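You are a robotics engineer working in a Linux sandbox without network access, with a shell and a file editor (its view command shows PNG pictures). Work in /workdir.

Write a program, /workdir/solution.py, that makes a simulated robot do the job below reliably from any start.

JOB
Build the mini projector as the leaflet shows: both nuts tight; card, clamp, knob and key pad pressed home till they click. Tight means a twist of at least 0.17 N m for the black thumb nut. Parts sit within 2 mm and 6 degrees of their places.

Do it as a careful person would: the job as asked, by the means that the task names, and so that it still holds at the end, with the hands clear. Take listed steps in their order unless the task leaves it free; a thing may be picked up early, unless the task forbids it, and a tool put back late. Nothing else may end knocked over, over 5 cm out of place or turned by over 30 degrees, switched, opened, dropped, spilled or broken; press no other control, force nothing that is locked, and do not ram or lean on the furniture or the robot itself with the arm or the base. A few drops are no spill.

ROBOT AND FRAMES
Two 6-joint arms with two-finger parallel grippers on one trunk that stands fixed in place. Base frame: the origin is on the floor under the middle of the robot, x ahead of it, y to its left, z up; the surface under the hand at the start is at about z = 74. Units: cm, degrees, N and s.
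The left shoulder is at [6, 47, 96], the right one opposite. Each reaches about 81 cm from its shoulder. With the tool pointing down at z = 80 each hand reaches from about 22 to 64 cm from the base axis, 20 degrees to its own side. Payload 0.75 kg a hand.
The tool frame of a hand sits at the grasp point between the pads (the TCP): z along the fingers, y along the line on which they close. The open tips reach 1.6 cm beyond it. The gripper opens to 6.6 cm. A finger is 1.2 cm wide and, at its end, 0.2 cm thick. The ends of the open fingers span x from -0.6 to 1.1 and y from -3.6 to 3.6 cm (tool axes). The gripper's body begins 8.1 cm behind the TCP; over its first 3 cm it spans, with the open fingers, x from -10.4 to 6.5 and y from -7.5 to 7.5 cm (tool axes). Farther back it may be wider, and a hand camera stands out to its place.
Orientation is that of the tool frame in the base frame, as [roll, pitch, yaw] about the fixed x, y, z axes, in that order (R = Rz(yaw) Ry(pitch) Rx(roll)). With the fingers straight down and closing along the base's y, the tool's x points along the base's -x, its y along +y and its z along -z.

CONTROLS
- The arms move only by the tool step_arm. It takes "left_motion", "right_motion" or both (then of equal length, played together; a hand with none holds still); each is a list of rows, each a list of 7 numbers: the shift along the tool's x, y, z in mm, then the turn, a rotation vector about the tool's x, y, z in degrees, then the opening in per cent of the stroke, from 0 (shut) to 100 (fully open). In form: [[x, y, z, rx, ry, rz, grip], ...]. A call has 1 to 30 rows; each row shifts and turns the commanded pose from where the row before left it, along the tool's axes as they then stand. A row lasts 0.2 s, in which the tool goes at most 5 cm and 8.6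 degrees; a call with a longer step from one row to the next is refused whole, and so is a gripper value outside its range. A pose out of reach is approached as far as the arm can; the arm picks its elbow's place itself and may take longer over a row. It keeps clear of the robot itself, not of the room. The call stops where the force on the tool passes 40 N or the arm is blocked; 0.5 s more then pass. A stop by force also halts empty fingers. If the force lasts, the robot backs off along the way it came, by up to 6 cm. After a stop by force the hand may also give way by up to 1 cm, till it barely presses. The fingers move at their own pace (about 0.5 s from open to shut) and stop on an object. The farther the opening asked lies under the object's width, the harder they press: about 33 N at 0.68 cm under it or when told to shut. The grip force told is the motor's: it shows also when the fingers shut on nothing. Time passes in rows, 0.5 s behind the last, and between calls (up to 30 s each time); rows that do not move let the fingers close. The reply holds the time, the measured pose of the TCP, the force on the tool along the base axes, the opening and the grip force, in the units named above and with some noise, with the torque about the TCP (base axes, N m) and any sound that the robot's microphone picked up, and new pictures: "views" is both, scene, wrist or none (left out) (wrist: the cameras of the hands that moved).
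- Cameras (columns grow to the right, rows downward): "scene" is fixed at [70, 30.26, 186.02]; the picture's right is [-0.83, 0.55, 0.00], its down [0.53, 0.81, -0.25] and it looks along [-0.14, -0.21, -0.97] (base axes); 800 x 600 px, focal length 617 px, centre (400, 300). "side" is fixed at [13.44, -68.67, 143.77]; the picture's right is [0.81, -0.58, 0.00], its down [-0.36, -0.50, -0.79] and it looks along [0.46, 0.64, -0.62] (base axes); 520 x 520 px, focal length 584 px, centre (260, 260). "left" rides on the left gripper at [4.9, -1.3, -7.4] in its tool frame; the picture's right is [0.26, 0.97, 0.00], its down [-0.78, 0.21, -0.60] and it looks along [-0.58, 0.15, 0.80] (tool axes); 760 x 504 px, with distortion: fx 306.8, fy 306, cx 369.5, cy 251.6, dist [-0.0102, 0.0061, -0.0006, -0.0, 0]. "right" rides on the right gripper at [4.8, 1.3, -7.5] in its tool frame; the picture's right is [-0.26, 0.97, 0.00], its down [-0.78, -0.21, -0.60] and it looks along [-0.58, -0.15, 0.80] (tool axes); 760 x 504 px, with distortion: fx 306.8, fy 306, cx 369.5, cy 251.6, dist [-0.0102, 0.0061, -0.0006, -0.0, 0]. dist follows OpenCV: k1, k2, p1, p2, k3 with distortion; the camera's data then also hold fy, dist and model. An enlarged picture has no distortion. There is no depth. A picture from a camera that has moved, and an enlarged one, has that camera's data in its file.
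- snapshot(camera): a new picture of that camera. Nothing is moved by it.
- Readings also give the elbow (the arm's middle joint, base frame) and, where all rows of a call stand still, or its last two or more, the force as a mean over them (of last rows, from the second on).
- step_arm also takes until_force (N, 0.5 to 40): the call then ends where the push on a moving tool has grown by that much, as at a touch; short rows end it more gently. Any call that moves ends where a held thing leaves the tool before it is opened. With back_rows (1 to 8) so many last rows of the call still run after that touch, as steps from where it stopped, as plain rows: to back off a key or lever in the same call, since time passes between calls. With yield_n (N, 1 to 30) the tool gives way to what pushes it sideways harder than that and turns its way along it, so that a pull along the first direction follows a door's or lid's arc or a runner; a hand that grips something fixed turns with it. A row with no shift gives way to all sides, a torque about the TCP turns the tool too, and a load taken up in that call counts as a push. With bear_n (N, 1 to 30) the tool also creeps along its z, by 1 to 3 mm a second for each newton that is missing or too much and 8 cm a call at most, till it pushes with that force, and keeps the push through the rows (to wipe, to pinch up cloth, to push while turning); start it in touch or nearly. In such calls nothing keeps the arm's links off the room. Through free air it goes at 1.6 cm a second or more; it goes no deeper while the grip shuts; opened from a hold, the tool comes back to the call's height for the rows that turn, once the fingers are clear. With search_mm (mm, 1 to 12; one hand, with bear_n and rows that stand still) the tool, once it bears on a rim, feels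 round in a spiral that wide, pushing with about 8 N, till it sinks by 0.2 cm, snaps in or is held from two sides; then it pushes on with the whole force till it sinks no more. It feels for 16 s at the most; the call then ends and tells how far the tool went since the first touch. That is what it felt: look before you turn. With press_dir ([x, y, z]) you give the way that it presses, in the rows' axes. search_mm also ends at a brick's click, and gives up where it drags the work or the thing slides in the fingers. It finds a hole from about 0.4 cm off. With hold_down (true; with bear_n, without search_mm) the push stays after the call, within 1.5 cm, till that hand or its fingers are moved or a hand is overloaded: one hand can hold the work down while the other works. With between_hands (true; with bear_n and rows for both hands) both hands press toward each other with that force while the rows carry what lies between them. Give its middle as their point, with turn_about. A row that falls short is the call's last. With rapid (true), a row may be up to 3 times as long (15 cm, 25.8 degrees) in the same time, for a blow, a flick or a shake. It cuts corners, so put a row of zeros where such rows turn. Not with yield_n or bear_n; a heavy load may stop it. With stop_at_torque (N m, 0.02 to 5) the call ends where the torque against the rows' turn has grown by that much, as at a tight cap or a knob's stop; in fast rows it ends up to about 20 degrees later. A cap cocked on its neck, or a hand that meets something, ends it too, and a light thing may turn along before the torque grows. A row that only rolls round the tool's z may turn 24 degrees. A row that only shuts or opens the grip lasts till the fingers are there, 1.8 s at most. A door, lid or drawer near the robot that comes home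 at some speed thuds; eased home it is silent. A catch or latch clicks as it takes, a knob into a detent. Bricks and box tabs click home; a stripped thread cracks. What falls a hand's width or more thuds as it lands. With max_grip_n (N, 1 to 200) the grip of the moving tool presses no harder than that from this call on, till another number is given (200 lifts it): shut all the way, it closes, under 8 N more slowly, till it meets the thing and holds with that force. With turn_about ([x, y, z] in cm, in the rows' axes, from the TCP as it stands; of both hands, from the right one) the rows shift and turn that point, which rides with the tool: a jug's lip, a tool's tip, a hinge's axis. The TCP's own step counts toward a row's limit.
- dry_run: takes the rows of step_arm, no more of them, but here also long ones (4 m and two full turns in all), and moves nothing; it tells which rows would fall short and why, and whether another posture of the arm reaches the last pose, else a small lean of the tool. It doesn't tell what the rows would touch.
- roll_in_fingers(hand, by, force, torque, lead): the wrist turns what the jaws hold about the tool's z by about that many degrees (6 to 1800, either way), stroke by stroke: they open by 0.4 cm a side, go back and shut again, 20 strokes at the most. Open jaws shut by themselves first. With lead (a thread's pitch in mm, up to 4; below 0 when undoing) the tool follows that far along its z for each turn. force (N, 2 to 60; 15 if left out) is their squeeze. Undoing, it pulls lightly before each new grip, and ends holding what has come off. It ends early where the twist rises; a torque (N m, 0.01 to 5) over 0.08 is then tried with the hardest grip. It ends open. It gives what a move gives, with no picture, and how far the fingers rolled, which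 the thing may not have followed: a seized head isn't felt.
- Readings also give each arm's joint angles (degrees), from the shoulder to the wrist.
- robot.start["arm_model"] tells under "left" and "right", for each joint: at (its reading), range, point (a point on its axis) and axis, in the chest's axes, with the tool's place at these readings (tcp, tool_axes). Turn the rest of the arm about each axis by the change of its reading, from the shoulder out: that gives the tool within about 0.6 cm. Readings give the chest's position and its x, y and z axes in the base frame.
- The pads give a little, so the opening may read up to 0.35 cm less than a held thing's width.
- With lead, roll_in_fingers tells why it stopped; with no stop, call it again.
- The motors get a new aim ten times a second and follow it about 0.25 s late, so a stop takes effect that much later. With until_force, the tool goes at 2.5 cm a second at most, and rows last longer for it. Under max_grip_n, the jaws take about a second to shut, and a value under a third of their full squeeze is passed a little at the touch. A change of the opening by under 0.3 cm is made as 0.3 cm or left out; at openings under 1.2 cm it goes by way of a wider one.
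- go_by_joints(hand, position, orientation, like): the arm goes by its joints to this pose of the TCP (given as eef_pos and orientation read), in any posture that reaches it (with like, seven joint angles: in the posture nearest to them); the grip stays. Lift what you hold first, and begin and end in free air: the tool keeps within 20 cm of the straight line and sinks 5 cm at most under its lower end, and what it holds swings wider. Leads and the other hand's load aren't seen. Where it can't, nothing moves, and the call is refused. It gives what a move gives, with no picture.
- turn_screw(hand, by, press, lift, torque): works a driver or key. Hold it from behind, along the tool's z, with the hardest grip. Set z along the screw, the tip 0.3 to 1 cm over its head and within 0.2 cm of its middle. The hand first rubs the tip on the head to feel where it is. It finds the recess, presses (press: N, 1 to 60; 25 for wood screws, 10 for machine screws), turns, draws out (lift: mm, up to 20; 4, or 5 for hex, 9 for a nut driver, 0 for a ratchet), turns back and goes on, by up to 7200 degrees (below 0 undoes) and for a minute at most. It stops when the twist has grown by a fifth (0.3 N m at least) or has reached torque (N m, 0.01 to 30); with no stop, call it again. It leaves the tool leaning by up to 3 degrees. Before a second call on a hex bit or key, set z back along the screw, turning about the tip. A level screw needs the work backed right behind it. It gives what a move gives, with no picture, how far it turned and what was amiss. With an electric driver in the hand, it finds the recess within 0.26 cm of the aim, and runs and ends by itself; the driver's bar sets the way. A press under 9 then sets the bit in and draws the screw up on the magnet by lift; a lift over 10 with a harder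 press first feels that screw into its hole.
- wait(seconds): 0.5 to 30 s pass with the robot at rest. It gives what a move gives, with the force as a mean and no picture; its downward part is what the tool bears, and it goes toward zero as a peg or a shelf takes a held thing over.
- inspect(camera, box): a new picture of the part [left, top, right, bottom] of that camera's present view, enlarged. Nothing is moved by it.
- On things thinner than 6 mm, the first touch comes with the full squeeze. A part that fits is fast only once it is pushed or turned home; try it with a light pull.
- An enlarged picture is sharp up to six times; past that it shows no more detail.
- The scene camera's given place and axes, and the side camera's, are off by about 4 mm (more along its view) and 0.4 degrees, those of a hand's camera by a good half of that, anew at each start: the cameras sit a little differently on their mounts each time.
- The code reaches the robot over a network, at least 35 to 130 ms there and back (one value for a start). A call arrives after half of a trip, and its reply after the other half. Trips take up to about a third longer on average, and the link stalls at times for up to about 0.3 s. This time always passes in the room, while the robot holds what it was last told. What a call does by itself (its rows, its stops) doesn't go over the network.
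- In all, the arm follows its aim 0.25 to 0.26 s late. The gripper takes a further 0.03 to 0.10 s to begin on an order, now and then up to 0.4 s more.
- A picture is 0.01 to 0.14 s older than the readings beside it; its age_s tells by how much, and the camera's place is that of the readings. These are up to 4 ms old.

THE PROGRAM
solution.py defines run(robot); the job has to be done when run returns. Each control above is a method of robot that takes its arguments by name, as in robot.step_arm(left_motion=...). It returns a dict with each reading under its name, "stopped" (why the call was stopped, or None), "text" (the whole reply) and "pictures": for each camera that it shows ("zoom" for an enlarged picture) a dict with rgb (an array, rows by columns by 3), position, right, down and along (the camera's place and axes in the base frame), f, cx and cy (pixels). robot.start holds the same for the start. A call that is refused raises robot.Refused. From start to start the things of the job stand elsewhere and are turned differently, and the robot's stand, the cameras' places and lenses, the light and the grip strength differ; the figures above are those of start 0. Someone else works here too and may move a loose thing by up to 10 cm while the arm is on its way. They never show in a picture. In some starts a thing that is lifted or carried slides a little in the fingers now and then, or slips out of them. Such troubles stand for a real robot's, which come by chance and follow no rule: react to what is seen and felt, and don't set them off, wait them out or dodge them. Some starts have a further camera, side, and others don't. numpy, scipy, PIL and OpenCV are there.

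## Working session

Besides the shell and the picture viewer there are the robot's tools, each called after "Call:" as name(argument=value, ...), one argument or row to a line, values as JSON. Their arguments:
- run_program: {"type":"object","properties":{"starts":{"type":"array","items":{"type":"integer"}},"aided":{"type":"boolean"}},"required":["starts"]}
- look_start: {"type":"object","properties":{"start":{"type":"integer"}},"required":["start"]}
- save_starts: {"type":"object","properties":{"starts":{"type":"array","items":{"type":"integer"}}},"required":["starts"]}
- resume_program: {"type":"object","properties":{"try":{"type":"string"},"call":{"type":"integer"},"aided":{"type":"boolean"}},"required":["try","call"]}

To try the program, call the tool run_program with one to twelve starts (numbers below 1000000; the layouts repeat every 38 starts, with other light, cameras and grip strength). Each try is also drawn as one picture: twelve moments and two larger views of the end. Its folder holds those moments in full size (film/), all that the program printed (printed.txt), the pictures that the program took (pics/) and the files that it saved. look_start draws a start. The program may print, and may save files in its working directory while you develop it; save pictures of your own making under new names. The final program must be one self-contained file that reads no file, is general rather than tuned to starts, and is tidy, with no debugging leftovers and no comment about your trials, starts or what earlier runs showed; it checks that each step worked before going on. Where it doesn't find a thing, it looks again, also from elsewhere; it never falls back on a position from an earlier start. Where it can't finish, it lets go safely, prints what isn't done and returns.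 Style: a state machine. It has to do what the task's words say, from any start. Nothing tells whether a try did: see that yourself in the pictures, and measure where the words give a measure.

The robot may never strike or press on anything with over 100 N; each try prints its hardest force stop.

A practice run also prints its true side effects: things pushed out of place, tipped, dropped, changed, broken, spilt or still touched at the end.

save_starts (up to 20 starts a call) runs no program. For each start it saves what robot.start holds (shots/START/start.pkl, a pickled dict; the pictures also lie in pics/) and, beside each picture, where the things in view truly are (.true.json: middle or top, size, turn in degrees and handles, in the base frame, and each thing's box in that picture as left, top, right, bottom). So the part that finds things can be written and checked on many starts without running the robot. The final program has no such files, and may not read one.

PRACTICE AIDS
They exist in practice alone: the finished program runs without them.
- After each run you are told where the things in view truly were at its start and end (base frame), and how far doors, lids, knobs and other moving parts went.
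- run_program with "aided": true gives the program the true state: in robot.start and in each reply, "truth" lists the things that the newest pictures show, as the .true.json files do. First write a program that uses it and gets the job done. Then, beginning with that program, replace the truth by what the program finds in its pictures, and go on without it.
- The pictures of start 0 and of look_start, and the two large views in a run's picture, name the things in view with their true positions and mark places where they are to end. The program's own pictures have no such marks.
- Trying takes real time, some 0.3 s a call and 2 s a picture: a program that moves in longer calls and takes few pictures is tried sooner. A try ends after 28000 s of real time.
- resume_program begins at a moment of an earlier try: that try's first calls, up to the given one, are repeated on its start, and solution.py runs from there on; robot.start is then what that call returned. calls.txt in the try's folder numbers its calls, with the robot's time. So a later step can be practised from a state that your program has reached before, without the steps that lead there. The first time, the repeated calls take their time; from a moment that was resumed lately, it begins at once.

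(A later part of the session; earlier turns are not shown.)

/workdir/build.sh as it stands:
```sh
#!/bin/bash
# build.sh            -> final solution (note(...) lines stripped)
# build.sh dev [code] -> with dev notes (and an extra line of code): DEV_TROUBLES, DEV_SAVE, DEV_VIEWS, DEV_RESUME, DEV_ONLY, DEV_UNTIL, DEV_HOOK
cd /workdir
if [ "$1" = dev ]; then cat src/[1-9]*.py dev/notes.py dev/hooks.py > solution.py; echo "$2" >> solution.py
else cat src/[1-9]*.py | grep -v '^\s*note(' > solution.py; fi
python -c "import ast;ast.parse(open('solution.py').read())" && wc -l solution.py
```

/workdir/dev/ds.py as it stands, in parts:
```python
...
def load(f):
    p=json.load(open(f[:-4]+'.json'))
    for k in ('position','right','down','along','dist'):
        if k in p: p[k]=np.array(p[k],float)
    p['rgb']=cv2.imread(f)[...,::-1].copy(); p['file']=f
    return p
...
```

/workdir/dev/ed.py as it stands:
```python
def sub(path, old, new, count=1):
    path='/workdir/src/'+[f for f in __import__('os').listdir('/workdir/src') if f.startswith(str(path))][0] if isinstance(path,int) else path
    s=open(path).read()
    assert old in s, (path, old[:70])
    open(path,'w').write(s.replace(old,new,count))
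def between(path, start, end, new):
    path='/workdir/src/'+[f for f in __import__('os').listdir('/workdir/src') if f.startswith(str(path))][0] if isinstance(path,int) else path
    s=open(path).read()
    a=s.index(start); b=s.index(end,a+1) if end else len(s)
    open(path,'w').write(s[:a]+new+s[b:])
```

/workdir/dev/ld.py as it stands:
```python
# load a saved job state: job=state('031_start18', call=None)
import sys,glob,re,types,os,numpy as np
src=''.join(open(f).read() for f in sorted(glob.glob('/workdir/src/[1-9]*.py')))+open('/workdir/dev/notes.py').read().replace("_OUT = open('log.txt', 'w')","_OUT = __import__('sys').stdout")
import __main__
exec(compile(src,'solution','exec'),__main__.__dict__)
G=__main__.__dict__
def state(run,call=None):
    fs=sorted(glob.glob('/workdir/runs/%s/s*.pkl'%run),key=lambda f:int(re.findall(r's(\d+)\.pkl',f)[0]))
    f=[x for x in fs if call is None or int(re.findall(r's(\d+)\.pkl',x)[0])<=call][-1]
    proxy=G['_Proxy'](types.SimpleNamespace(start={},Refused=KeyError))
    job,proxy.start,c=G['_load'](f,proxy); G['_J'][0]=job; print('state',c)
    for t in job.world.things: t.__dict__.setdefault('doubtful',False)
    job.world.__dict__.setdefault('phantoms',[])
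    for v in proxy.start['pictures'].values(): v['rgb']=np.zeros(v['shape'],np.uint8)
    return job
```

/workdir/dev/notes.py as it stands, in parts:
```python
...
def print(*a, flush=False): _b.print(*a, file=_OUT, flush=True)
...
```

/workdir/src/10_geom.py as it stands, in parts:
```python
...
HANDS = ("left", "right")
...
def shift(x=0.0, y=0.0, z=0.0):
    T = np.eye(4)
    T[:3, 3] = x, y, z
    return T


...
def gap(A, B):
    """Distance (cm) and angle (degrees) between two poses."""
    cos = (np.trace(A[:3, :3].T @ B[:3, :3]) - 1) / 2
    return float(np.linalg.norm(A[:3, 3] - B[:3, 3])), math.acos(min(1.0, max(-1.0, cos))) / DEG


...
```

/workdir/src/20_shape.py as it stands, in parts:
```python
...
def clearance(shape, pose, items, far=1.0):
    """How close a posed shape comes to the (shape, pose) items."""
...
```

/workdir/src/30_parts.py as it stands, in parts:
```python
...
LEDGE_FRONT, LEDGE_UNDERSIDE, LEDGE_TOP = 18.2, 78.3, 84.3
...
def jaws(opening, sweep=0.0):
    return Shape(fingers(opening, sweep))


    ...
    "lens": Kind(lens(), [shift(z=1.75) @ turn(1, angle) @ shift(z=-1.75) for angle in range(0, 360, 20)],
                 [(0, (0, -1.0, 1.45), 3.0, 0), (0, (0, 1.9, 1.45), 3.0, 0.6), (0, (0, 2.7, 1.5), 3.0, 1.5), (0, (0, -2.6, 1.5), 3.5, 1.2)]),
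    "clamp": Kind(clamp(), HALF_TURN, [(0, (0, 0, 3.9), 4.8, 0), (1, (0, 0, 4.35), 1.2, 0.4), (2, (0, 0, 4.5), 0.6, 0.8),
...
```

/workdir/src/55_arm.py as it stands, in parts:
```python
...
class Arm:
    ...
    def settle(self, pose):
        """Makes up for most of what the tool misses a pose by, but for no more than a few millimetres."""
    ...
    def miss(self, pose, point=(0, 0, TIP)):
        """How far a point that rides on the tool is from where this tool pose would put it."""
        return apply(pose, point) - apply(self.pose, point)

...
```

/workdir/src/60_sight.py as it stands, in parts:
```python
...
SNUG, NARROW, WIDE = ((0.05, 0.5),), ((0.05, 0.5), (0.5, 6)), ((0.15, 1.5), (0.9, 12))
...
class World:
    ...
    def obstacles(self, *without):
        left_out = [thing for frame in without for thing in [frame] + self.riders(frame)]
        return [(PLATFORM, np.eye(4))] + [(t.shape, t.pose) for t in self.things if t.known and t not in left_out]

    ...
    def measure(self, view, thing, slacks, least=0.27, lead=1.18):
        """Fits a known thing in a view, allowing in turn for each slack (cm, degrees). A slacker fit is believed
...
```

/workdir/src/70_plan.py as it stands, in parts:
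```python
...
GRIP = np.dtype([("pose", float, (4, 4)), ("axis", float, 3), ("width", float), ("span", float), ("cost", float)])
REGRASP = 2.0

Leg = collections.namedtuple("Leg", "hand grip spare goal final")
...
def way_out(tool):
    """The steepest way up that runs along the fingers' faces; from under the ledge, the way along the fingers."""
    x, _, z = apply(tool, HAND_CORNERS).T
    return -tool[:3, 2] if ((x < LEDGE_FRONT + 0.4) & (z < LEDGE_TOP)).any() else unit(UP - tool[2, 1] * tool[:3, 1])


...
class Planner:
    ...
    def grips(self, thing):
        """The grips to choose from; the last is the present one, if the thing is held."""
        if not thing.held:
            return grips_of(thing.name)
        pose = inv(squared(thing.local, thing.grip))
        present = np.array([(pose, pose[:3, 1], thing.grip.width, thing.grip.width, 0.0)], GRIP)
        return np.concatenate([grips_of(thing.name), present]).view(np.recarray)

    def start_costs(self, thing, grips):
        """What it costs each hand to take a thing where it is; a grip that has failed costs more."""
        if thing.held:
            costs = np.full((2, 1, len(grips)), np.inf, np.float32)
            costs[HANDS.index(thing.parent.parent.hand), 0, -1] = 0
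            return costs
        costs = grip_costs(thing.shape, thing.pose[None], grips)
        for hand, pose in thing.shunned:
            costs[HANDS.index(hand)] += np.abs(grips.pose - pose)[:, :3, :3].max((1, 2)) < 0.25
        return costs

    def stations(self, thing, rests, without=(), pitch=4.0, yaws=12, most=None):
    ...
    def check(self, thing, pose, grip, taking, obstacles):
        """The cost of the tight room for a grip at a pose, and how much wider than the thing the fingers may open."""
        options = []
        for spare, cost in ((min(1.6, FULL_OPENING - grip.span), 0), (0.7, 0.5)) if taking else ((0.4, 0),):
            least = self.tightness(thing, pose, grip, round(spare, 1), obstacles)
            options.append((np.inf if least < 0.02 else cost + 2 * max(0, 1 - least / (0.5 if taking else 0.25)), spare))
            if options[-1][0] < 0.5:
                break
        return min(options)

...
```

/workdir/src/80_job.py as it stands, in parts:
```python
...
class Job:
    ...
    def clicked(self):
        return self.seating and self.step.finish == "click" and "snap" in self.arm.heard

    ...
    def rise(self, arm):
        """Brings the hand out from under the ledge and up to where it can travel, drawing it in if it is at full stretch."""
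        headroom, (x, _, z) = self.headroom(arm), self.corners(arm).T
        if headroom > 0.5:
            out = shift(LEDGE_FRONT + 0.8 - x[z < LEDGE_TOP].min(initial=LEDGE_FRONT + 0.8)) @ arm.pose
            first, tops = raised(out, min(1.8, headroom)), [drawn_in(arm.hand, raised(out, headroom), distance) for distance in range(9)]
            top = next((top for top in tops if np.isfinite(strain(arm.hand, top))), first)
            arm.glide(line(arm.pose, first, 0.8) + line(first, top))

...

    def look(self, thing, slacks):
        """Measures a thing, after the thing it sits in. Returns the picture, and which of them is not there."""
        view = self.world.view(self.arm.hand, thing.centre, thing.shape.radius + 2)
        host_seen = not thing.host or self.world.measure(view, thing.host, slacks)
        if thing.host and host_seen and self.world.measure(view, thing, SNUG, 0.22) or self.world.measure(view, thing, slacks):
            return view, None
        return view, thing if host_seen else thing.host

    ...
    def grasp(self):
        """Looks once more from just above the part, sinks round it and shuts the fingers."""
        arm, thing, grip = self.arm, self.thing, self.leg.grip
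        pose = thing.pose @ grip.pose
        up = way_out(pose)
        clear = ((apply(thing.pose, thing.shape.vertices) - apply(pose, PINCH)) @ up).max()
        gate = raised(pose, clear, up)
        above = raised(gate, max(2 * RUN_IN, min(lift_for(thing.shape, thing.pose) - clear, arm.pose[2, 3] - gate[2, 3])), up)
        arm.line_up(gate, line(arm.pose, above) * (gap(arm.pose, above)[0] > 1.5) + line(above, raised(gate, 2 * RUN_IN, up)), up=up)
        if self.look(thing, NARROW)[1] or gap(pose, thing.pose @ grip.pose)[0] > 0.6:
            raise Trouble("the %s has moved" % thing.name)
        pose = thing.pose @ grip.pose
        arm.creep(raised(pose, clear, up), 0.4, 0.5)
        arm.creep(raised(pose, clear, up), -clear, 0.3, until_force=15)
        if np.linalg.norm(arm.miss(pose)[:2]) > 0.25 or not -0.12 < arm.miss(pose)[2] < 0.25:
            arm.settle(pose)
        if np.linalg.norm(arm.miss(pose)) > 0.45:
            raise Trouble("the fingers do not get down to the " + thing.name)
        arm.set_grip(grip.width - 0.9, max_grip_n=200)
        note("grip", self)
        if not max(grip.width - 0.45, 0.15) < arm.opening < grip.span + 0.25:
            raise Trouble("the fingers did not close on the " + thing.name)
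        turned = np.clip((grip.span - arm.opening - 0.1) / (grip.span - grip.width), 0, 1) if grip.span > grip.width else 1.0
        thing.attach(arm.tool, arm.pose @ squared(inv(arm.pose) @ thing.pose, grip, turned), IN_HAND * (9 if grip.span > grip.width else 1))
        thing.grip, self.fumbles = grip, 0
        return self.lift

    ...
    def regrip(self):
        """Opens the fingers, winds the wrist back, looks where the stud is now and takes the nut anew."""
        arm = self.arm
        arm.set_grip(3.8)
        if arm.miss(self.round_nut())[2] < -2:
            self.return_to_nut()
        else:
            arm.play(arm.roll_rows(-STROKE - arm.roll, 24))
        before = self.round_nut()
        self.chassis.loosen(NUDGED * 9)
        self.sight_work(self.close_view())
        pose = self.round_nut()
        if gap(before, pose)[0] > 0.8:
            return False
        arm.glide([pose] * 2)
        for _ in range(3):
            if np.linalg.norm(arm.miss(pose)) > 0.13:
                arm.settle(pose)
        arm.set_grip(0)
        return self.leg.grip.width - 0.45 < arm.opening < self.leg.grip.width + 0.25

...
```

```bash
cd /workdir; grep -l "heard: pop" runs/0[23]*/log.txt | head -20; grep -h "heard:" runs/03*/log.txt | sed 's/.*heard: //' | cut -c1-60 | sort | uniq -c | sort -rn | head -20; grep -n -B22 -A10 "heard: pop" runs/033_start37/log.txt | cut -c1-220
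```

```text
runs/033_start37/log.txt
    144 snap
      2 thud
      1 thud | stopped in row 7 (left hand): the held thing left the
      1 thud | stopped in row 5 (right hand): the held thing left th
      1 thud | stopped in row 15 (left hand): the held thing left th
      1 thud | stopped in row 12 (left hand): the held thing left th
      1 pop
667-   see #201 keypad 0.48 d=[-0.2 -0.2 -0.2] [0.6 -0.5 -0.0] 
668-   servo [0.9 -2.4 3.1] [1.5 -1.8 2.3]
669-   grip 3.69 of 3.80 f=30.0
670-LIFT t=1033 cpu=41 c642
671-CARRY t=1036 cpu=41 c643
672-   see #202 keypad 0.54 d=[0.6 -0.1 -1.0] [0.1 -0.9 0.0] 
673-   see #203 projector 0.55 d=[-0.3 -0.5 -0.2] [0.3 -0.4 0.1] 
674-INSERT t=1040 cpu=42 c645
675-   servo [-1.9 1.1 0.7]
676-   see #204 keypad 0.47 d=[0.2 0.0 -0.4] [0.2 -0.4 0.2] 
677-   see #205 projector 0.53 d=[-0.3 0.0 0.3] [0.1 0.2 0.2] 
678-   servo [0.6 1.4 -0.4] [1.4 1.6 -0.6] [-0.6 -0.4 -1.0]
679-   DOWN h 0.10 of 0.50 xy[-0.6 -0.3] F[1 -1 0] 
680-   servo [-0.8 -0.1 -2.5]
681-   see #206 keypad 0.62 d=[-0.1 0.0 0.0] [0.3 0.2 0.4] 
682-PRESS t=1047 cpu=42 c652
683-   press 10 h 0.00 F[1 0 5] 
684-   press 15 h -0.03 F[2 -4 16] 
685-   TEXT c654 heard: snap
686-   press 20 h -0.05 F[3 -5 21] CLICK
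687-   press 0 h -0.05 F[3 -5 21] CLICK
688-RELEASE t=1049 cpu=42 c654
689:   TEXT c656 heard: pop
690-VERIFY t=1054 cpu=42 c657
691-CHOOSE t=1054 cpu=42 c657
692-   plan knob left w2.7 lean25->(25,5)25
693-APPROACH t=1054 cpu=42 c657
694-   see #207 knob 0.46 d=[0.8 0.9 -0.3] [0.1 -0.1 2.2] 
695-GRASP t=1056 cpu=42 c660
696-   servo [-0.3 1.3 -3.6]
697-   see #208 knob 0.44 d=[0.7 -0.2 -0.3] [0.1 0.1 1.1] 
698-   servo [1.6 -0.4 0.2] [-0.5 0.3 0.3]
699-   grip 2.70 of 2.72 f=27.3
```

```bash
cd /workdir; cat src/10_geom.py | sed -n 1,173p; cat src/50_belief.py
```

```text
import collections
import functools
import itertools
import math

import cv2
import numpy as np
from scipy.spatial import ConvexHull
from scipy.spatial.transform import Rotation

TABLE = 74.0
HANDS = ("left", "right")
UP = np.array([0.0, 0.0, 1.0])
DEG = math.pi / 180


# ---------------------------------------------------------------- rigid poses (4 x 4, cm)

def shift(x=0.0, y=0.0, z=0.0):
    T = np.eye(4)
    T[:3, 3] = x, y, z
    return T


def turn(axis, degrees):
    """Rotation about the x (0), y (1) or z (2) axis."""
    c, s = math.cos(degrees * DEG), math.sin(degrees * DEG)
    i, j = (axis + 1) % 3, (axis + 2) % 3
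    T = np.eye(4)
    T[i, i] = T[j, j] = c
    T[i, j], T[j, i] = -s, s
    return T


def inv(T):
    out = np.eye(4)
    out[:3, :3] = T[:3, :3].T
    out[:3, 3] = -T[:3, :3].T @ T[:3, 3]
    return out


def apply(T, points):
    return np.asarray(points) @ T[:3, :3].T + T[:3, 3]


def from_twist(v):
    """Pose from a shift (cm) and a rotation vector (radians)."""
    T = np.eye(4)
    T[:3, :3] = cv2.Rodrigues(np.asarray(v[3:6], float))[0]
    T[:3, 3] = v[:3]
    return T


def to_twist(T):
    return np.r_[T[:3, 3], Rotation.from_matrix(T[:3, :3]).as_rotvec()]


def adjoint(T):
    """Carries a twist from the frame's own axes and origin to those of its parent."""
    A = np.kron(np.eye(2), T[:3, :3])
    A[:3, 3:] = np.cross(T[:3, 3], T[:3, :3].T).T
    return A


def blend(A, B, t):
    return A @ from_twist(t * to_twist(inv(A) @ B))


def gap(A, B):
    """Distance (cm) and angle (degrees) between two poses."""
    cos = (np.trace(A[:3, :3].T @ B[:3, :3]) - 1) / 2
    return float(np.linalg.norm(A[:3, 3] - B[:3, 3])), math.acos(min(1.0, max(-1.0, cos))) / DEG


def unit(v):
    v = np.asarray(v, float)
    return v / np.maximum(np.linalg.norm(v, axis=-1, keepdims=True), 1e-12)


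def wrap(degrees):
    return (degrees + 180.0) % 360.0 - 180.0


def heading(T, axis=0):
    return math.atan2(T[1, axis], T[0, axis]) / DEG


def raised(T, height, way=UP):
    return shift(*height * way) @ T


def drawn_in(hand, T, distance):
    """A pose moved level toward the hand's shoulder."""
    return shift(*distance * unit((SHOULDER[hand] - T[:3, 3])[:2])) @ T


def tool_down(x, y, z, yaw=0.0, lean=0.0):
    """Tool pose with the fingers down; at yaw 0 the camera side faces the robot."""
    return shift(x, y, z) @ turn(2, yaw) @ turn(1, 180 - lean)


# ---------------------------------------------------------------- arm kinematics

MIRROR = {"left": -1.0, "right": 1.0}
SHOULDER = {"left": np.array([6.0, 47.0, 96.0]), "right": np.array([6.0, -47.0, 96.0])}
ELBOW_AHEAD, ELBOW_UP, FOREARM, HAND_LENGTH = 5.955, 30.0, 30.0, 19.97
UPPER_ARM = math.hypot(ELBOW_AHEAD, ELBOW_UP)
JOINT_LOW = np.array([-120.0, -98.0, 25.0, -100.0, 14.0, -168.0])
JOINT_HIGH = np.array([120.0, 69.3, 172.0, 100.0, 120.0, 168.0])
LINK_MASSES = ((1, 1.3, (2, 0, 15)), (2, 1.1, (15, 0, 0)), (4, 0.4, (2, 0, 0)), (5, 0.7, (8, 0, 1.5)))


def link_frames(hand, q):
    """Frames at the six joints (degrees) and, last, the tool frame."""
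    s = MIRROR[hand]
    waist = shift(*SHOULDER[hand]) @ turn(2, s * q[0])
    upper = waist @ turn(1, q[1])
    elbow = upper @ shift(ELBOW_AHEAD, 0, ELBOW_UP) @ turn(1, q[2] - 90)
    fore = elbow @ shift(FOREARM) @ turn(0, s * q[3])
    wrist = fore @ turn(1, q[4])
    palm = wrist @ turn(0, s * q[5])
    return [waist, upper, elbow, fore, wrist, palm, palm @ shift(HAND_LENGTH) @ turn(1, 90)]


def forward(hand, q):
    return link_frames(hand, q)[-1]


def jacobian(hand, q):
    """Tool motion (cm and radians, base axes) for a radian of each joint."""
    frames = link_frames(hand, q)
    s = MIRROR[hand]
    axes = np.array([F[:3, k] * sign for F, k, sign in zip(frames, (2, 1, 1, 0, 1, 0), (s, 1, 1, s, 1, s))])
    levers = frames[-1][:3, 3] - np.array([F[:3, 3] for F in frames[:6]])
    return np.vstack([np.cross(axes, levers).T, axes.T])


def inverse(hand, T):
    """Joint angles for tool poses (... x 4 x 4), elbow up and wrist bent down; NaN out of reach."""
    s = MIRROR[hand]
    w = T[..., :3, 3] - HAND_LENGTH * T[..., :3, 2] - SHOULDER[hand]
    level, span = np.hypot(w[..., 0], w[..., 1]), np.linalg.norm(w, axis=-1)
    span = np.where((span < UPPER_ARM + FOREARM) & (level > 4), span, np.nan)
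    bearing, crank = np.arctan2(w[..., 1], w[..., 0]), math.atan2(ELBOW_AHEAD, ELBOW_UP)
    elbow = np.arccos((span ** 2 - UPPER_ARM ** 2 - FOREARM ** 2) / (2 * UPPER_ARM * FOREARM)) + crank
    lift = np.arccos((span ** 2 + UPPER_ARM ** 2 - FOREARM ** 2) / (2 * UPPER_ARM * span))
    shoulder = math.pi / 2 - np.arctan2(w[..., 2], level) - lift - crank
    cb, sb, cp, sp = np.cos(bearing), np.sin(bearing), np.sin(shoulder + elbow), -np.cos(shoulder + elbow)
    along = np.einsum("...i,...ij->...j", np.stack([cb * cp, sb * cp, -sp], -1), T[..., :3, :3])
    x, y, z = T[..., 0, 2], T[..., 1, 2], T[..., 2, 2]
    twist = np.arctan2(cb * y - sb * x, -(cb * x + sb * y) * sp - cp * z)
    pitch, roll = np.arccos(np.clip(along[..., 2], -1, 1)), np.arctan2(along[..., 1], -along[..., 0])
    return np.stack([s * bearing, shoulder, elbow, s * twist, pitch, s * roll], -1) / DEG


def strain(hand, T):
    """How awkward tool poses are for an arm: about 0 when at ease, infinite where it cannot go."""
    q = inverse(hand, T)
    allowed = ((q > JOINT_LOW) & (q < JOINT_HIGH)).all(-1)
    stretch, twist, roll = (np.maximum(v, 0) for v in (66 - q[..., 2], abs(q[..., 3]) - 40, abs(q[..., 5]) - 130))
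    lean = np.arccos(np.clip(-T[..., 2, 2], -1, 1)) / DEG
    return np.where(allowed, (stretch / 24) ** 3 + (twist / 50) ** 2 + (roll / 50) ** 2 + (lean / 35) ** 2
                    + np.maximum(q[..., 1] - 65, 0) / 2, np.inf)


def gravity_torques(hand, q):
    """Torque (N m) that the arm's own weight puts on each joint."""
    frames, axes = link_frames(hand, q), jacobian(hand, q)[3:].T
    torques = np.zeros(6)
    for link, mass, centre in LINK_MASSES:
        levers = apply(frames[link], centre) - np.array([F[:3, 3] for F in frames[:link + 1]])
        torques[:link + 1] += (axes[:link + 1] * np.cross(levers, -0.0981 * mass * UP)).sum(1)
    return torques


# ---------------------------------------------------------------- one Kalman filter for arms, cameras and things

class Belief:
    """The joint uncertainty of all frames, six error terms each."""

    def __init__(self):
        self.frames, self.cov = [], np.zeros((0, 0))

    def enrol(self, frame):
        self.frames.append(frame)
        self.cov = np.pad(self.cov, (0, 6))
        return slice(len(self.cov) - 6, len(self.cov))

    def update(self, H, innovation, noise):
        gain = np.linalg.solve(H @ self.cov @ H.T + noise, H @ self.cov).T
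        self.cov -= gain @ H @ self.cov
        self.cov = (self.cov + self.cov.T) / 2
        change = gain @ innovation
        for frame in self.frames:
            frame.correct(change[frame.slot])


class Frame:
    """A pose relative to a parent frame. Its errors are a shift and a turn in the parent's axes."""

    def __init__(self, belief, parent, local, cov):
        self.belief, self.parent, self.local = belief, parent, local
        self.slot = belief.enrol(self)
        self.loosen(cov)

    @property
    def pose(self):
        return self.parent.pose @ self.local if self.parent else self.local

    def attach(self, parent, pose, cov):
        self.parent, self.local = parent, inv(parent.pose) @ pose if parent else pose
        self.fade(0.0, cov)

    def loosen(self, cov):
        self.belief.cov[self.slot, self.slot] += cov

    def fade(self, keep, cov):
        self.belief.cov[self.slot] *= keep
        self.belief.cov[:, self.slot] *= keep
        self.loosen((1 - keep ** 2) * cov)

    def correct(self, change):
        origin = self.local[:3, 3]
        self.local = shift(*origin) @ from_twist(change) @ shift(*-origin) @ self.local

    def sway(self):
        """The twist about the base origin that each error term gives this frame."""
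        H = self.parent.sway() if self.parent else np.zeros((6, len(self.belief.cov)))
        H[:, self.slot] += adjoint((self.parent.pose if self.parent else np.eye(4)) @ shift(*self.local[:3, 3]))
        return H

    def rides_on(self, other):
        return self.parent is not None and (self.parent is other or self.parent.rides_on(other))


class Joints(Frame):
    """An arm's tool as its joints place it. Its errors are the offsets of the joint readings."""

    BENDING = np.array([0.0, 0.0, 0.05, 0.35, 0.4, 0.0])

    def __init__(self, belief, hand):
        super().__init__(belief, None, np.eye(4), np.diag(np.square(np.array([0.9, 0.6, 0.7, 1.6, 1.0, 1.4]) * DEG)))
        self.hand, self.offsets, self.read, self.bend = hand, np.zeros(6), np.zeros(6), np.zeros(6)

    def take(self, read):
        self.read, self.bend = read, self.BENDING * gravity_torques(self.hand, read)
        self.correct(np.zeros(6))

    def correct(self, change):
        self.offsets = self.offsets + change / DEG
        self.local = forward(self.hand, self.read + self.offsets + self.bend)

    def sway(self):
        H = np.zeros((6, len(self.belief.cov)))
        H[:, self.slot] = adjoint(shift(*self.local[:3, 3])) @ jacobian(self.hand, self.read + self.offsets)
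        return H
```

```bash
cd /workdir; export OMP_NUM_THREADS=1; python - <<'E'
import pickle,numpy as np
L=pickle.load(open('runs/033_start37/log.pkl','rb'))
for c,n,k,r in L:
    if 651<=c<=658:
        h='left' if 'left_motion' in k else 'right'
        print(c,n,{a:np.round(b,2).tolist() if 'motion' in a else b for a,b in k.items()} if c<657 else '', r[h+'_eef_pos'],r[h+'_orientation'],r[h+'_contact_force'],r.get(h+'_mean force'),r[h+'_opening'],r[h+'_wrist_torque'])
E
sed -n 655,668p runs/033_start37/log.txt | cut -c1-150; tail -22 runs/033_start37/log.txt | cut -c1-200; tail -25 runs/033_start37/printed.txt | cut -c1-300
```

```text
651 step_arm {'left_motion': [[-0.05, 0.05, 1.25, -0.0, -0.0, -0.0, 43.94], [-0.05, 0.04, 1.25, -0.0, -0.0, -0.0, 43.94]]} [35.53, 11.38, 82.17] [-178.6, -2.4, 160.4] [0.9, 0.5, 5.1] None 3.69 [0.03, 0.0, -0.02]
653 step_arm {'left_motion': [[7.13, 6.72, 11.47, -1.08, 1.69, -0.5, 43.94], [0.0, 0.0, 0.0, 0.0, 0.0, -0.0, 43.94]]} [35.55, 11.41, 82.14] [-178.6, -1.9, 160.4] [2.4, -3.7, 15.8] None 3.69 [0.23, -0.02, -0.14]
654 step_arm {'left_motion': [[4.01, 2.89, 7.0, -0.62, 0.94, 0.0, 43.94], [0.0, 0.0, 0.0, 0.0, 0.0, 0.0, 43.94]]} [35.55, 11.42, 82.12] [-178.6, -1.9, 160.3] [2.8, -5.4, 21.2] None 3.69 [0.51, -0.32, -0.14]
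655 step_arm {'left_motion': [[-11.44, -7.82, -21.13, 1.87, -3.33, 0.11, 43.94]]} [35.53, 11.41, 82.11] [-178.6, -1.7, 160.3] [0.2, -1.2, 8.9] None 3.69 [0.72, -0.03, -0.01]
656 step_arm {'left_motion': [[0.0, 0.0, 0.0, 0.0, 0.0, 0.0, 65.15], [0.0, 0.0, 0.0, 0.0, 0.0, 0.0, 65.15]]} [35.55, 11.35, 82.18] [-178.5, -1.5, 160.3] [-0.4, -1.0, 0.3] [0.17, -0.57, 0.8] 4.29 [0.0, 0.01, 0.02]
657 step_arm  [35.4, 11.5, 87.1] [-178.5, -1.5, 160.2] [-1.3, 0.5, -2.6] None 4.29 [-0.03, 0.0, -0.02]
658 step_arm  [54.6, 11.58, 84.87] [-179.7, 24.2, 144.0] [-2.6, 1.5, 0.0] None 4.29 [-0.02, 0.02, 0.07]
LIFT t=993 cpu=41 c622
CARRY t=995 cpu=41 c623
   see #199 keypad 0.54 d=[0.4 0.3 -0.7] [-0.3 -0.8 -0.2] 
SET_DOWN t=999 cpu=41 c626
   servo [-0.3 -1.0 -2.2] [-0.0 -0.6 0.2] [-0.1 -0.6 -3.0]
RELEASE t=1004 cpu=41 c629
CHOOSE t=1008 cpu=41 c631
   plan keypad left w3.8 lean0->(35,11)0
APPROACH t=1016 cpu=41 c633
   see #200 keypad 0.49 d=[0.5 -0.3 0.0] [0.3 -0.4 -0.1] 
GRASP t=1026 cpu=41 c637
   servo [-1.5 1.0 -2.9]
   see #201 keypad 0.48 d=[-0.2 -0.2 -0.2] [0.6 -0.5 -0.0] 
   servo [0.9 -2.4 3.1] [1.5 -1.8 2.3]
CARRY t=1066 cpu=42 c666
   see #209 knob 0.40 d=[2.4 2.5 -2.3] [-3.0 -2.2 -0.0] 
   see #210 projector 0.56 d=[-0.1 0.2 -0.6] [0.1 -0.6 -0.1] 
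INSERT t=1069 cpu=42 c668
   servo [0.8 -0.5 2.0]
   see #211 knob 0.43 d=[0.8 0.9 -1.0] [-1.2 0.2 -0.0] 
   see #212 projector 0.48 d=[0.5 0.3 -0.5] [0.0 -0.5 -0.2] 
   servo [-0.1 -4.3 2.8] [-0.1 -3.4 2.8] [-0.9 -0.9 -0.5]
   DOWN h 0.45 of 0.90 xy[-1.0 -1.0] F[-0 3 1] 
   servo [-0.9 -0.1 -2.9]
   see #213 knob 0.41 d=[0.2 0.4 -0.5] [-0.4 -0.2 0.1] 
PRESS t=1076 cpu=43 c675
   press 10 h 0.03 F[-0 4 4] 
   press 15 h -0.07 F[2 -1 14] 
   press 20 h -0.08 F[2 -0 19] 
   TEXT c678 heard: snap
   press 0 h -0.22 F[4 -2 23] CLICK
RELEASE t=1079 cpu=43 c678
VERIFY t=1084 cpu=43 c681
CHOOSE t=1084 cpu=43 c681
FINISH t=1084 cpu=43 c681
the projector is built
```

```bash
cd /workdir/dev; export OMP_NUM_THREADS=1 OPENBLAS_NUM_THREADS=1; cp -r ../src /tmp/src_033b; python - <<'E'
from ed import *
sub(80,'''and "snap" in self.arm.heard''','''and self.arm.heard.rfind("snap") > self.arm.heard.rfind("pop")''')
sub(30,'''[(0, (0, -1.0, 1.45), 3.0, 0), (0, (0, 1.9, 1.45), 3.0, 0.6), (0, (0, 2.7, 1.5), 3.0, 1.5), (0, (0, -2.6, 1.5), 3.5, 1.2)]''',
'''[(0, (0, 2.35, 1.45), 3.0, 0), (0, (0, -2.45, 1.45), 3.52, 0.2), (0, (0, -0.72, 1.45), 3.0, 0.3)]''')
sub(70,'''((x < LEDGE_FRONT + 0.4) & (z < LEDGE_TOP)).any()''','''((x < LEDGE_FRONT + LEDGE_GUARD) & (z < LEDGE_TOP)).any()''')
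sub(70,'''REGRASP = 2.0
''','''REGRASP, LEDGE_GUARD = 2.0, 1.4
''')
sub(70,'''        for hand, pose in thing.shunned:
            costs[HANDS.index(hand)] += np.abs(grips.pose - pose)[:, :3, :3].max((1, 2)) < 0.25
        return costs
''','''        failures = np.zeros_like(costs)
        for hand, pose in thing.shunned:
            failures[HANDS.index(hand)] += np.maximum(0, 1 - np.linalg.norm((grips.pose - pose)[:, :3, 1:3], axis=(1, 2)))
        return costs + failures ** 2
''')
sub(70,'''            options.append((np.inf if least < 0.02 else''','''            ledge = clearance(jaws(round(grip.span + 0.1 + spare, 1)), pose @ grip.pose, obstacles[:1], LEDGE_GUARD)
            cost += min(4.0, 10 * (LEDGE_GUARD - ledge))
            options.append((np.inf if least < 0.02 else''')
sub(80,'''        if np.linalg.norm(arm.miss(pose)[:2]) > 0.25 or not -0.12 < arm.miss(pose)[2] < 0.25:
            arm.settle(pose)
''','''        for _ in range(3):
            if np.linalg.norm(arm.miss(pose)[:2]) > 0.25 or not -0.12 < arm.miss(pose)[2] < 0.25:
                arm.settle(pose)
''')
sub(80,'''    def look(self, thing, slacks):''','''    def look(self, thing, slacks, least=0.27):''')
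sub(80,'''or self.world.measure(view, thing, slacks):''','''or self.world.measure(view, thing, slacks, least):''')
sub(80,'''if self.look(thing, NARROW)[1] or gap(pose''','''if self.look(thing, NARROW, 0.21)[1] or gap(pose''')
sub(80,'''out = shift(LEDGE_FRONT + 0.8 - x[z < LEDGE_TOP].min(initial=LEDGE_FRONT + 0.8)) @ arm.pose''','''out = shift((LEDGE_FRONT + LEDGE_GUARD - x[z < LEDGE_TOP]).max(initial=0)) @ arm.pose''')
E
cat t_plan.py t_stuck.py; grep -n "servo" ../runs/033_start{27,32,36,29}/log.txt | awk 'NF>=9' | head -0; grep -h -B4 "do not get down" ../runs/03[23]*/log.txt | grep -v "^--" | grep "servo\|get down" | cut -c1-150 | tail -40
```

```text
from t_survey import *
RN={v:k for k,v in NAMES.items()}
def truth_world(s):
    st=pickle.load(open(f'/workdir/shots/{s}/start.pkl','rb')); r=types.SimpleNamespace(start=st); w=World(r); v=View(st['pictures']['scene'],w.cameras['scene'])
    w.table=cv2.convexHull(table_outline(v).astype(np.float32))[:,0]
    for x in w.things: x.found=False; x.attach(None,np.eye(4),ON_TABLE)
    for t in things(s):
        x=next(x for x in w.missing() if x.name==NAMES[t['name']]); rest=x.kind.rests[1 if t['tilt']>45 else 0]
        P=turn(2,t['yaw'])@rest; P[2,3]+=t['foot_top_z'][0]-74; P=shift(*(np.array(t['centre'])-apply(P,x.shape.centre))[:2])@P; x.attach(None,P,ON_TABLE); x.found=True
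    for h,c,T in (('rack','mirror',shift(2,0,-.6)),('stand','card',shift(z=-.5))):
        x=w.named(h); x.attach(None,w.named(c).pose@T,ON_TABLE); x.found=True
        for y in w.things:
            if y.name in [n for n,_ in x.kind.sites]: y.attach(x,y.pose,IN_HOLDER)
    f=f'/workdir/data/rest{s}.pkl'
    import os
    if not os.path.exists(f):
        w.view=lambda eye,c=None,r=0:View(st['pictures'][eye],w.cameras[eye]); w.discover('scene')
        pickle.dump([(i,t.pose) for i,t in enumerate(w.things) if t.known and (t.name in('leaflet','cradle','keypad','knob') or t is w.things[-1])],open(f,'wb'))
    for i,P in pickle.load(open(f,'rb')):
        if w.things[i].name=='leaflet' or (w.things[i].name!='nut' and P[0,3]<55): w.things[i].attach(None,P,ON_TABLE); w.things[i].found=True
    if not w.things[-1].known: w.things[-1].attach(None,shift(40,-42,74),ON_TABLE); w.things[-1].found=True
    return w
def fmt(legs): return '+'.join('%s%.0f%s'%(l.hand[0],math.acos(min(1,-(l.goal@l.grip.pose)[2,2]))/DEG,'~' if l.grip.span>l.grip.width else '') for l in legs)
def dry(s,verbose=False):
    w=truth_world(s); j=Job.__new__(Job); j.world=w; j.planner=Planner(w); j.arms=w.arms; j.chassis=w.named('chassis'); j.bench=None; j.steps=list(LEAFLET_STEPS); j.thing=j.step=None; j.fumbles=0
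    t0=time.time(); LOG.clear(); out=[str(s)]; n=0
    for x in w.missing():
        j.steps=[st for st in j.steps if st.name!=x.name] if x.name!='nut' else j.steps
    nsteps=len(j.steps); lib.LEAFLET_STEPS_=j.steps
    costs=[]; P=j.planner
    for name in ('to_seat','aside','to_table'):
        def wrap_(f):
            def g(*a):
                r=f(*a); costs.append(r[0]); return r
            return g
        setattr(P,name,wrap_(getattr(P,name)))
    prep=True
    while j.steps and n<70:
        legs=[]
        if prep:
            keep=j.steps; j.steps=list(LEAFLET_STEPS); legs=j.prepare(); j.steps=keep; prep=bool(legs)
            if not prep: out.append('bench(%.0f,%.0f,%.0f) %.0f'%(*j.chassis.pose[:2,3],heading(j.chassis.pose),P.bench_costs(j.chassis.pose[None])[0]))
        if not legs: costs.clear(); legs=j.next_step()
        x=j.thing; n+=1; c=min(costs) if j.step else costs[-1]
        if verbose or c>11: out.append('%s%s(%.0f,%.0f) %.0f %s'%('' if j.step else '>',x.name,*x.centre[:2],c,fmt(legs)))
        if legs and not (j.step and legs[0].final): w.lay(x,legs[0].goal); x.moves+=1; continue
        x.attach(j.host,j.host.pose@j.step.seat,IN_HOLDER); x.seated=True
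        if j.steps.pop(0).name=='cover': w.close_up(j.chassis)
    print(' | '.join(out),'| legs',n,'%.0fs'%(time.time()-t0),[t.name for t in w.missing()],flush=True)
LB=[]
def _n(*a):
    LOG.append(a[:2]+a[3:])
    if a[0]=='bench': LB.append(a[2])
lib.note=_n
if __name__=='__main__':
    for s in eval(sys.argv[1]): dry(s,len(sys.argv)>2)
import sys; sys.path.insert(0,'/workdir/dev')
from ld import *
import time
for run in sys.argv[1:]:
    j=state(*[int(x) if x.isdigit() else x for x in run.split(':')]); t0=time.time()
    legs=j.next_step(); print('%.1f s'%(time.time()-t0)); note('plan',j,legs) if legs else print('none')
    print('; '.join('%s%s %s %d %s m%d'%(t.name,'' if t.known else '?',t.centre[:2].round(1),round(heading(t.pose)),'' if t.pose[2,2]>.95 else t.pose[2,:3].round(1),t.moves) for t in j.world.things if not t.parent))
    t=j.thing
    for askew in (False,True):
        g=grips_of(t.name,askew); c=grip_costs(t.shape,t.pose[None],g)[:,0]
        for h in (0,1):
            o=[k for k in np.argsort(c[h]) if np.isfinite(c[h,k])]
            r=[(k,j.planner.check(t,t.pose,g[k],True,j.world.obstacles(t))[0]) for k in o[:150]]
            print('askew' if askew else 'plain',HANDS[h],len(o),'reachable;',[('%.1f+%.1f w%.1f lean%.0f'%(c[h,k],x,g[k].width,math.acos(-(t.pose@g[k].pose)[2,2])/DEG)) for k,x in r if np.isfinite(x)][:4], 'best %.1f'%c[h].min())
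grasp: the fingers do not get down to the chassis
   servo [0.1 0.4 -0.7]
grasp: the fingers do not get down to the chassis
   servo [1.8 2.4 1.8]
grasp: the fingers do not get down to the lamp
   servo [1.2 -0.3 0.6]
grasp: the fingers do not get down to the nut
   servo [4.2 1.7 2.7]
grasp: the fingers do not get down to the keypad
   servo [-0.8 0.0 1.2]
grasp: the fingers do not get down to the nut
   servo [3.2 -1.6 1.9]
grasp: the fingers do not get down to the nut
grasp: the fingers do not get down to the clamp
   servo [5.0 -2.2 -89.3]
grasp: the fingers do not get down to the clamp
   servo [3.2 -5.3 -91.7]
grasp: the fingers do not get down to the clamp
   servo [4.0 -2.5 -92.6]
grasp: the fingers do not get down to the clamp
   servo [6.2 -0.7 -90.7]
grasp: the fingers do not get down to the clamp
   servo [6.2 -1.0 -92.1]
grasp: the fingers do not get down to the clamp
   servo [5.9 -2.2 -90.6]
grasp: the fingers do not get down to the clamp
   servo [5.5 -1.6 -90.7]
grasp: the fingers do not get down to the clamp
   servo [5.5 -1.6 -91.6]
grasp: the fingers do not get down to the clamp
   servo [2.4 -0.4 0.9]
grasp: the fingers do not get down to the nut
   servo [-4.8 -1.0 -4.0]
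grasp: the fingers do not get down to the chassis
   servo [-1.2 0.6 -0.4]
grasp: the fingers do not get down to the chassis
   servo [1.1 -1.2 0.7]
grasp: the fingers do not get down to the fan
   servo [-2.0 2.2 -3.6]
grasp: the fingers do not get down to the speaker
```

```bash
cd /workdir/dev; export OMP_NUM_THREADS=1 OPENBLAS_NUM_THREADS=1; (python t_plan.py "range(0,19)" > /tmp/p0.txt 2>&1 &  python t_plan.py "range(19,38)" > /tmp/p1.txt 2>&1; wait); cat /tmp/p0.txt /tmp/p1.txt | sed 's/bench([^)]*) [0-9]* | //' | cut -c1-200; python t_stuck.py 033_start23:374 | cut -c1-250; cd ..; ./build.sh dev "DEV_HOOK=drop_hook(SMALL); DEV_TROUBLES=999; DEV_CALLS=2600; MOST_TROUBLES=999; DEV_SAVE=1; DEV_VIEWS=1"
```

```text
0 | legs 22 8s ['keypad']
1 | legs 25 11s []
2 | legs 22 5s ['keypad', 'knob']
3 | legs 21 10s ['cradle', 'keypad', 'knob']
4 | legs 22 11s ['knob']
5 | legs 22 13s []
6 | legs 25 9s ['keypad']
7 | legs 21 6s ['cradle', 'keypad']
8 | legs 24 8s []
9 | legs 25 7s []
10 | legs 24 7s []
11 | legs 25 8s []
12 | nut(56,-13) 13 r12~ | nut(36,-28) 16 r0+l12+l0 | legs 25 16s []
13 | board(66,9) 11 l38~ | lens(68,-9) 13 r37~ | legs 26 9s []
14 | legs 25 10s []
15 | legs 21 5s []
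16 | legs 20 5s ['keypad', 'knob']
17 | legs 26 6s ['cradle']
18 | legs 21 8s ['knob']
19 | legs 24 10s []
20 | legs 23 10s []
21 | legs 24 8s []
22 | legs 20 6s ['knob']
23 | clamp(20,-13) 18 r38+r52+r0 | legs 22 8s ['knob']
24 | legs 24 6s []
25 | cover(69,-23) 17 r30~ | legs 26 9s ['knob']
26 | legs 24 9s []
27 | legs 21 6s ['cradle']
28 | legs 24 15s ['knob']
29 | legs 25 6s []
30 | legs 24 17s []
31 | legs 21 11s ['cradle', 'keypad', 'knob']
32 | legs 22 7s []
33 | legs 21 8s ['cradle', 'keypad', 'knob']
34 | legs 24 6s []
35 | legs 26 9s []
36 | legs 21 10s ['keypad', 'knob']
37 | legs 21 6s ['knob']
state 374
2.4 s
   plan clamp right w0.6 lean38->(54,-9)38 + left w4.8 lean45->(52,36)45 + left w4.8 lean90->(30,-1)0
leaflet [64.7 -3.5] 1  m0; cover [ 44.7 -27.4] 175  m0; chassis [33.9  4.4] -105  m1; rack [39.9 33. ] -88  m0; stand [23.3 31.4] 67  m0; cradle [ 31.  -11.1] 90  m0; clamp [ 20.3 -12.7] -29 [ 0.  1. -0.] m0; nut [49.6  0.2] -5  m0; keypad [ 19.3 -35
plain left 0 reachable; [] best inf
plain right 2 reachable; ['2.1+5.8 w0.6 lean38', '2.7+4.0 w0.6 lean45'] best 2.1
askew left 9 reachable; ['4.6+0.7 w0.6 lean37'] best 3.8
askew right 52 reachable; ['3.0+3.0 w0.6 lean38', '3.1+4.4 w0.6 lean38', '3.4+4.0 w0.6 lean25', '3.6+2.0 w0.6 lean19'] best 2.3
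2727 solution.py
```

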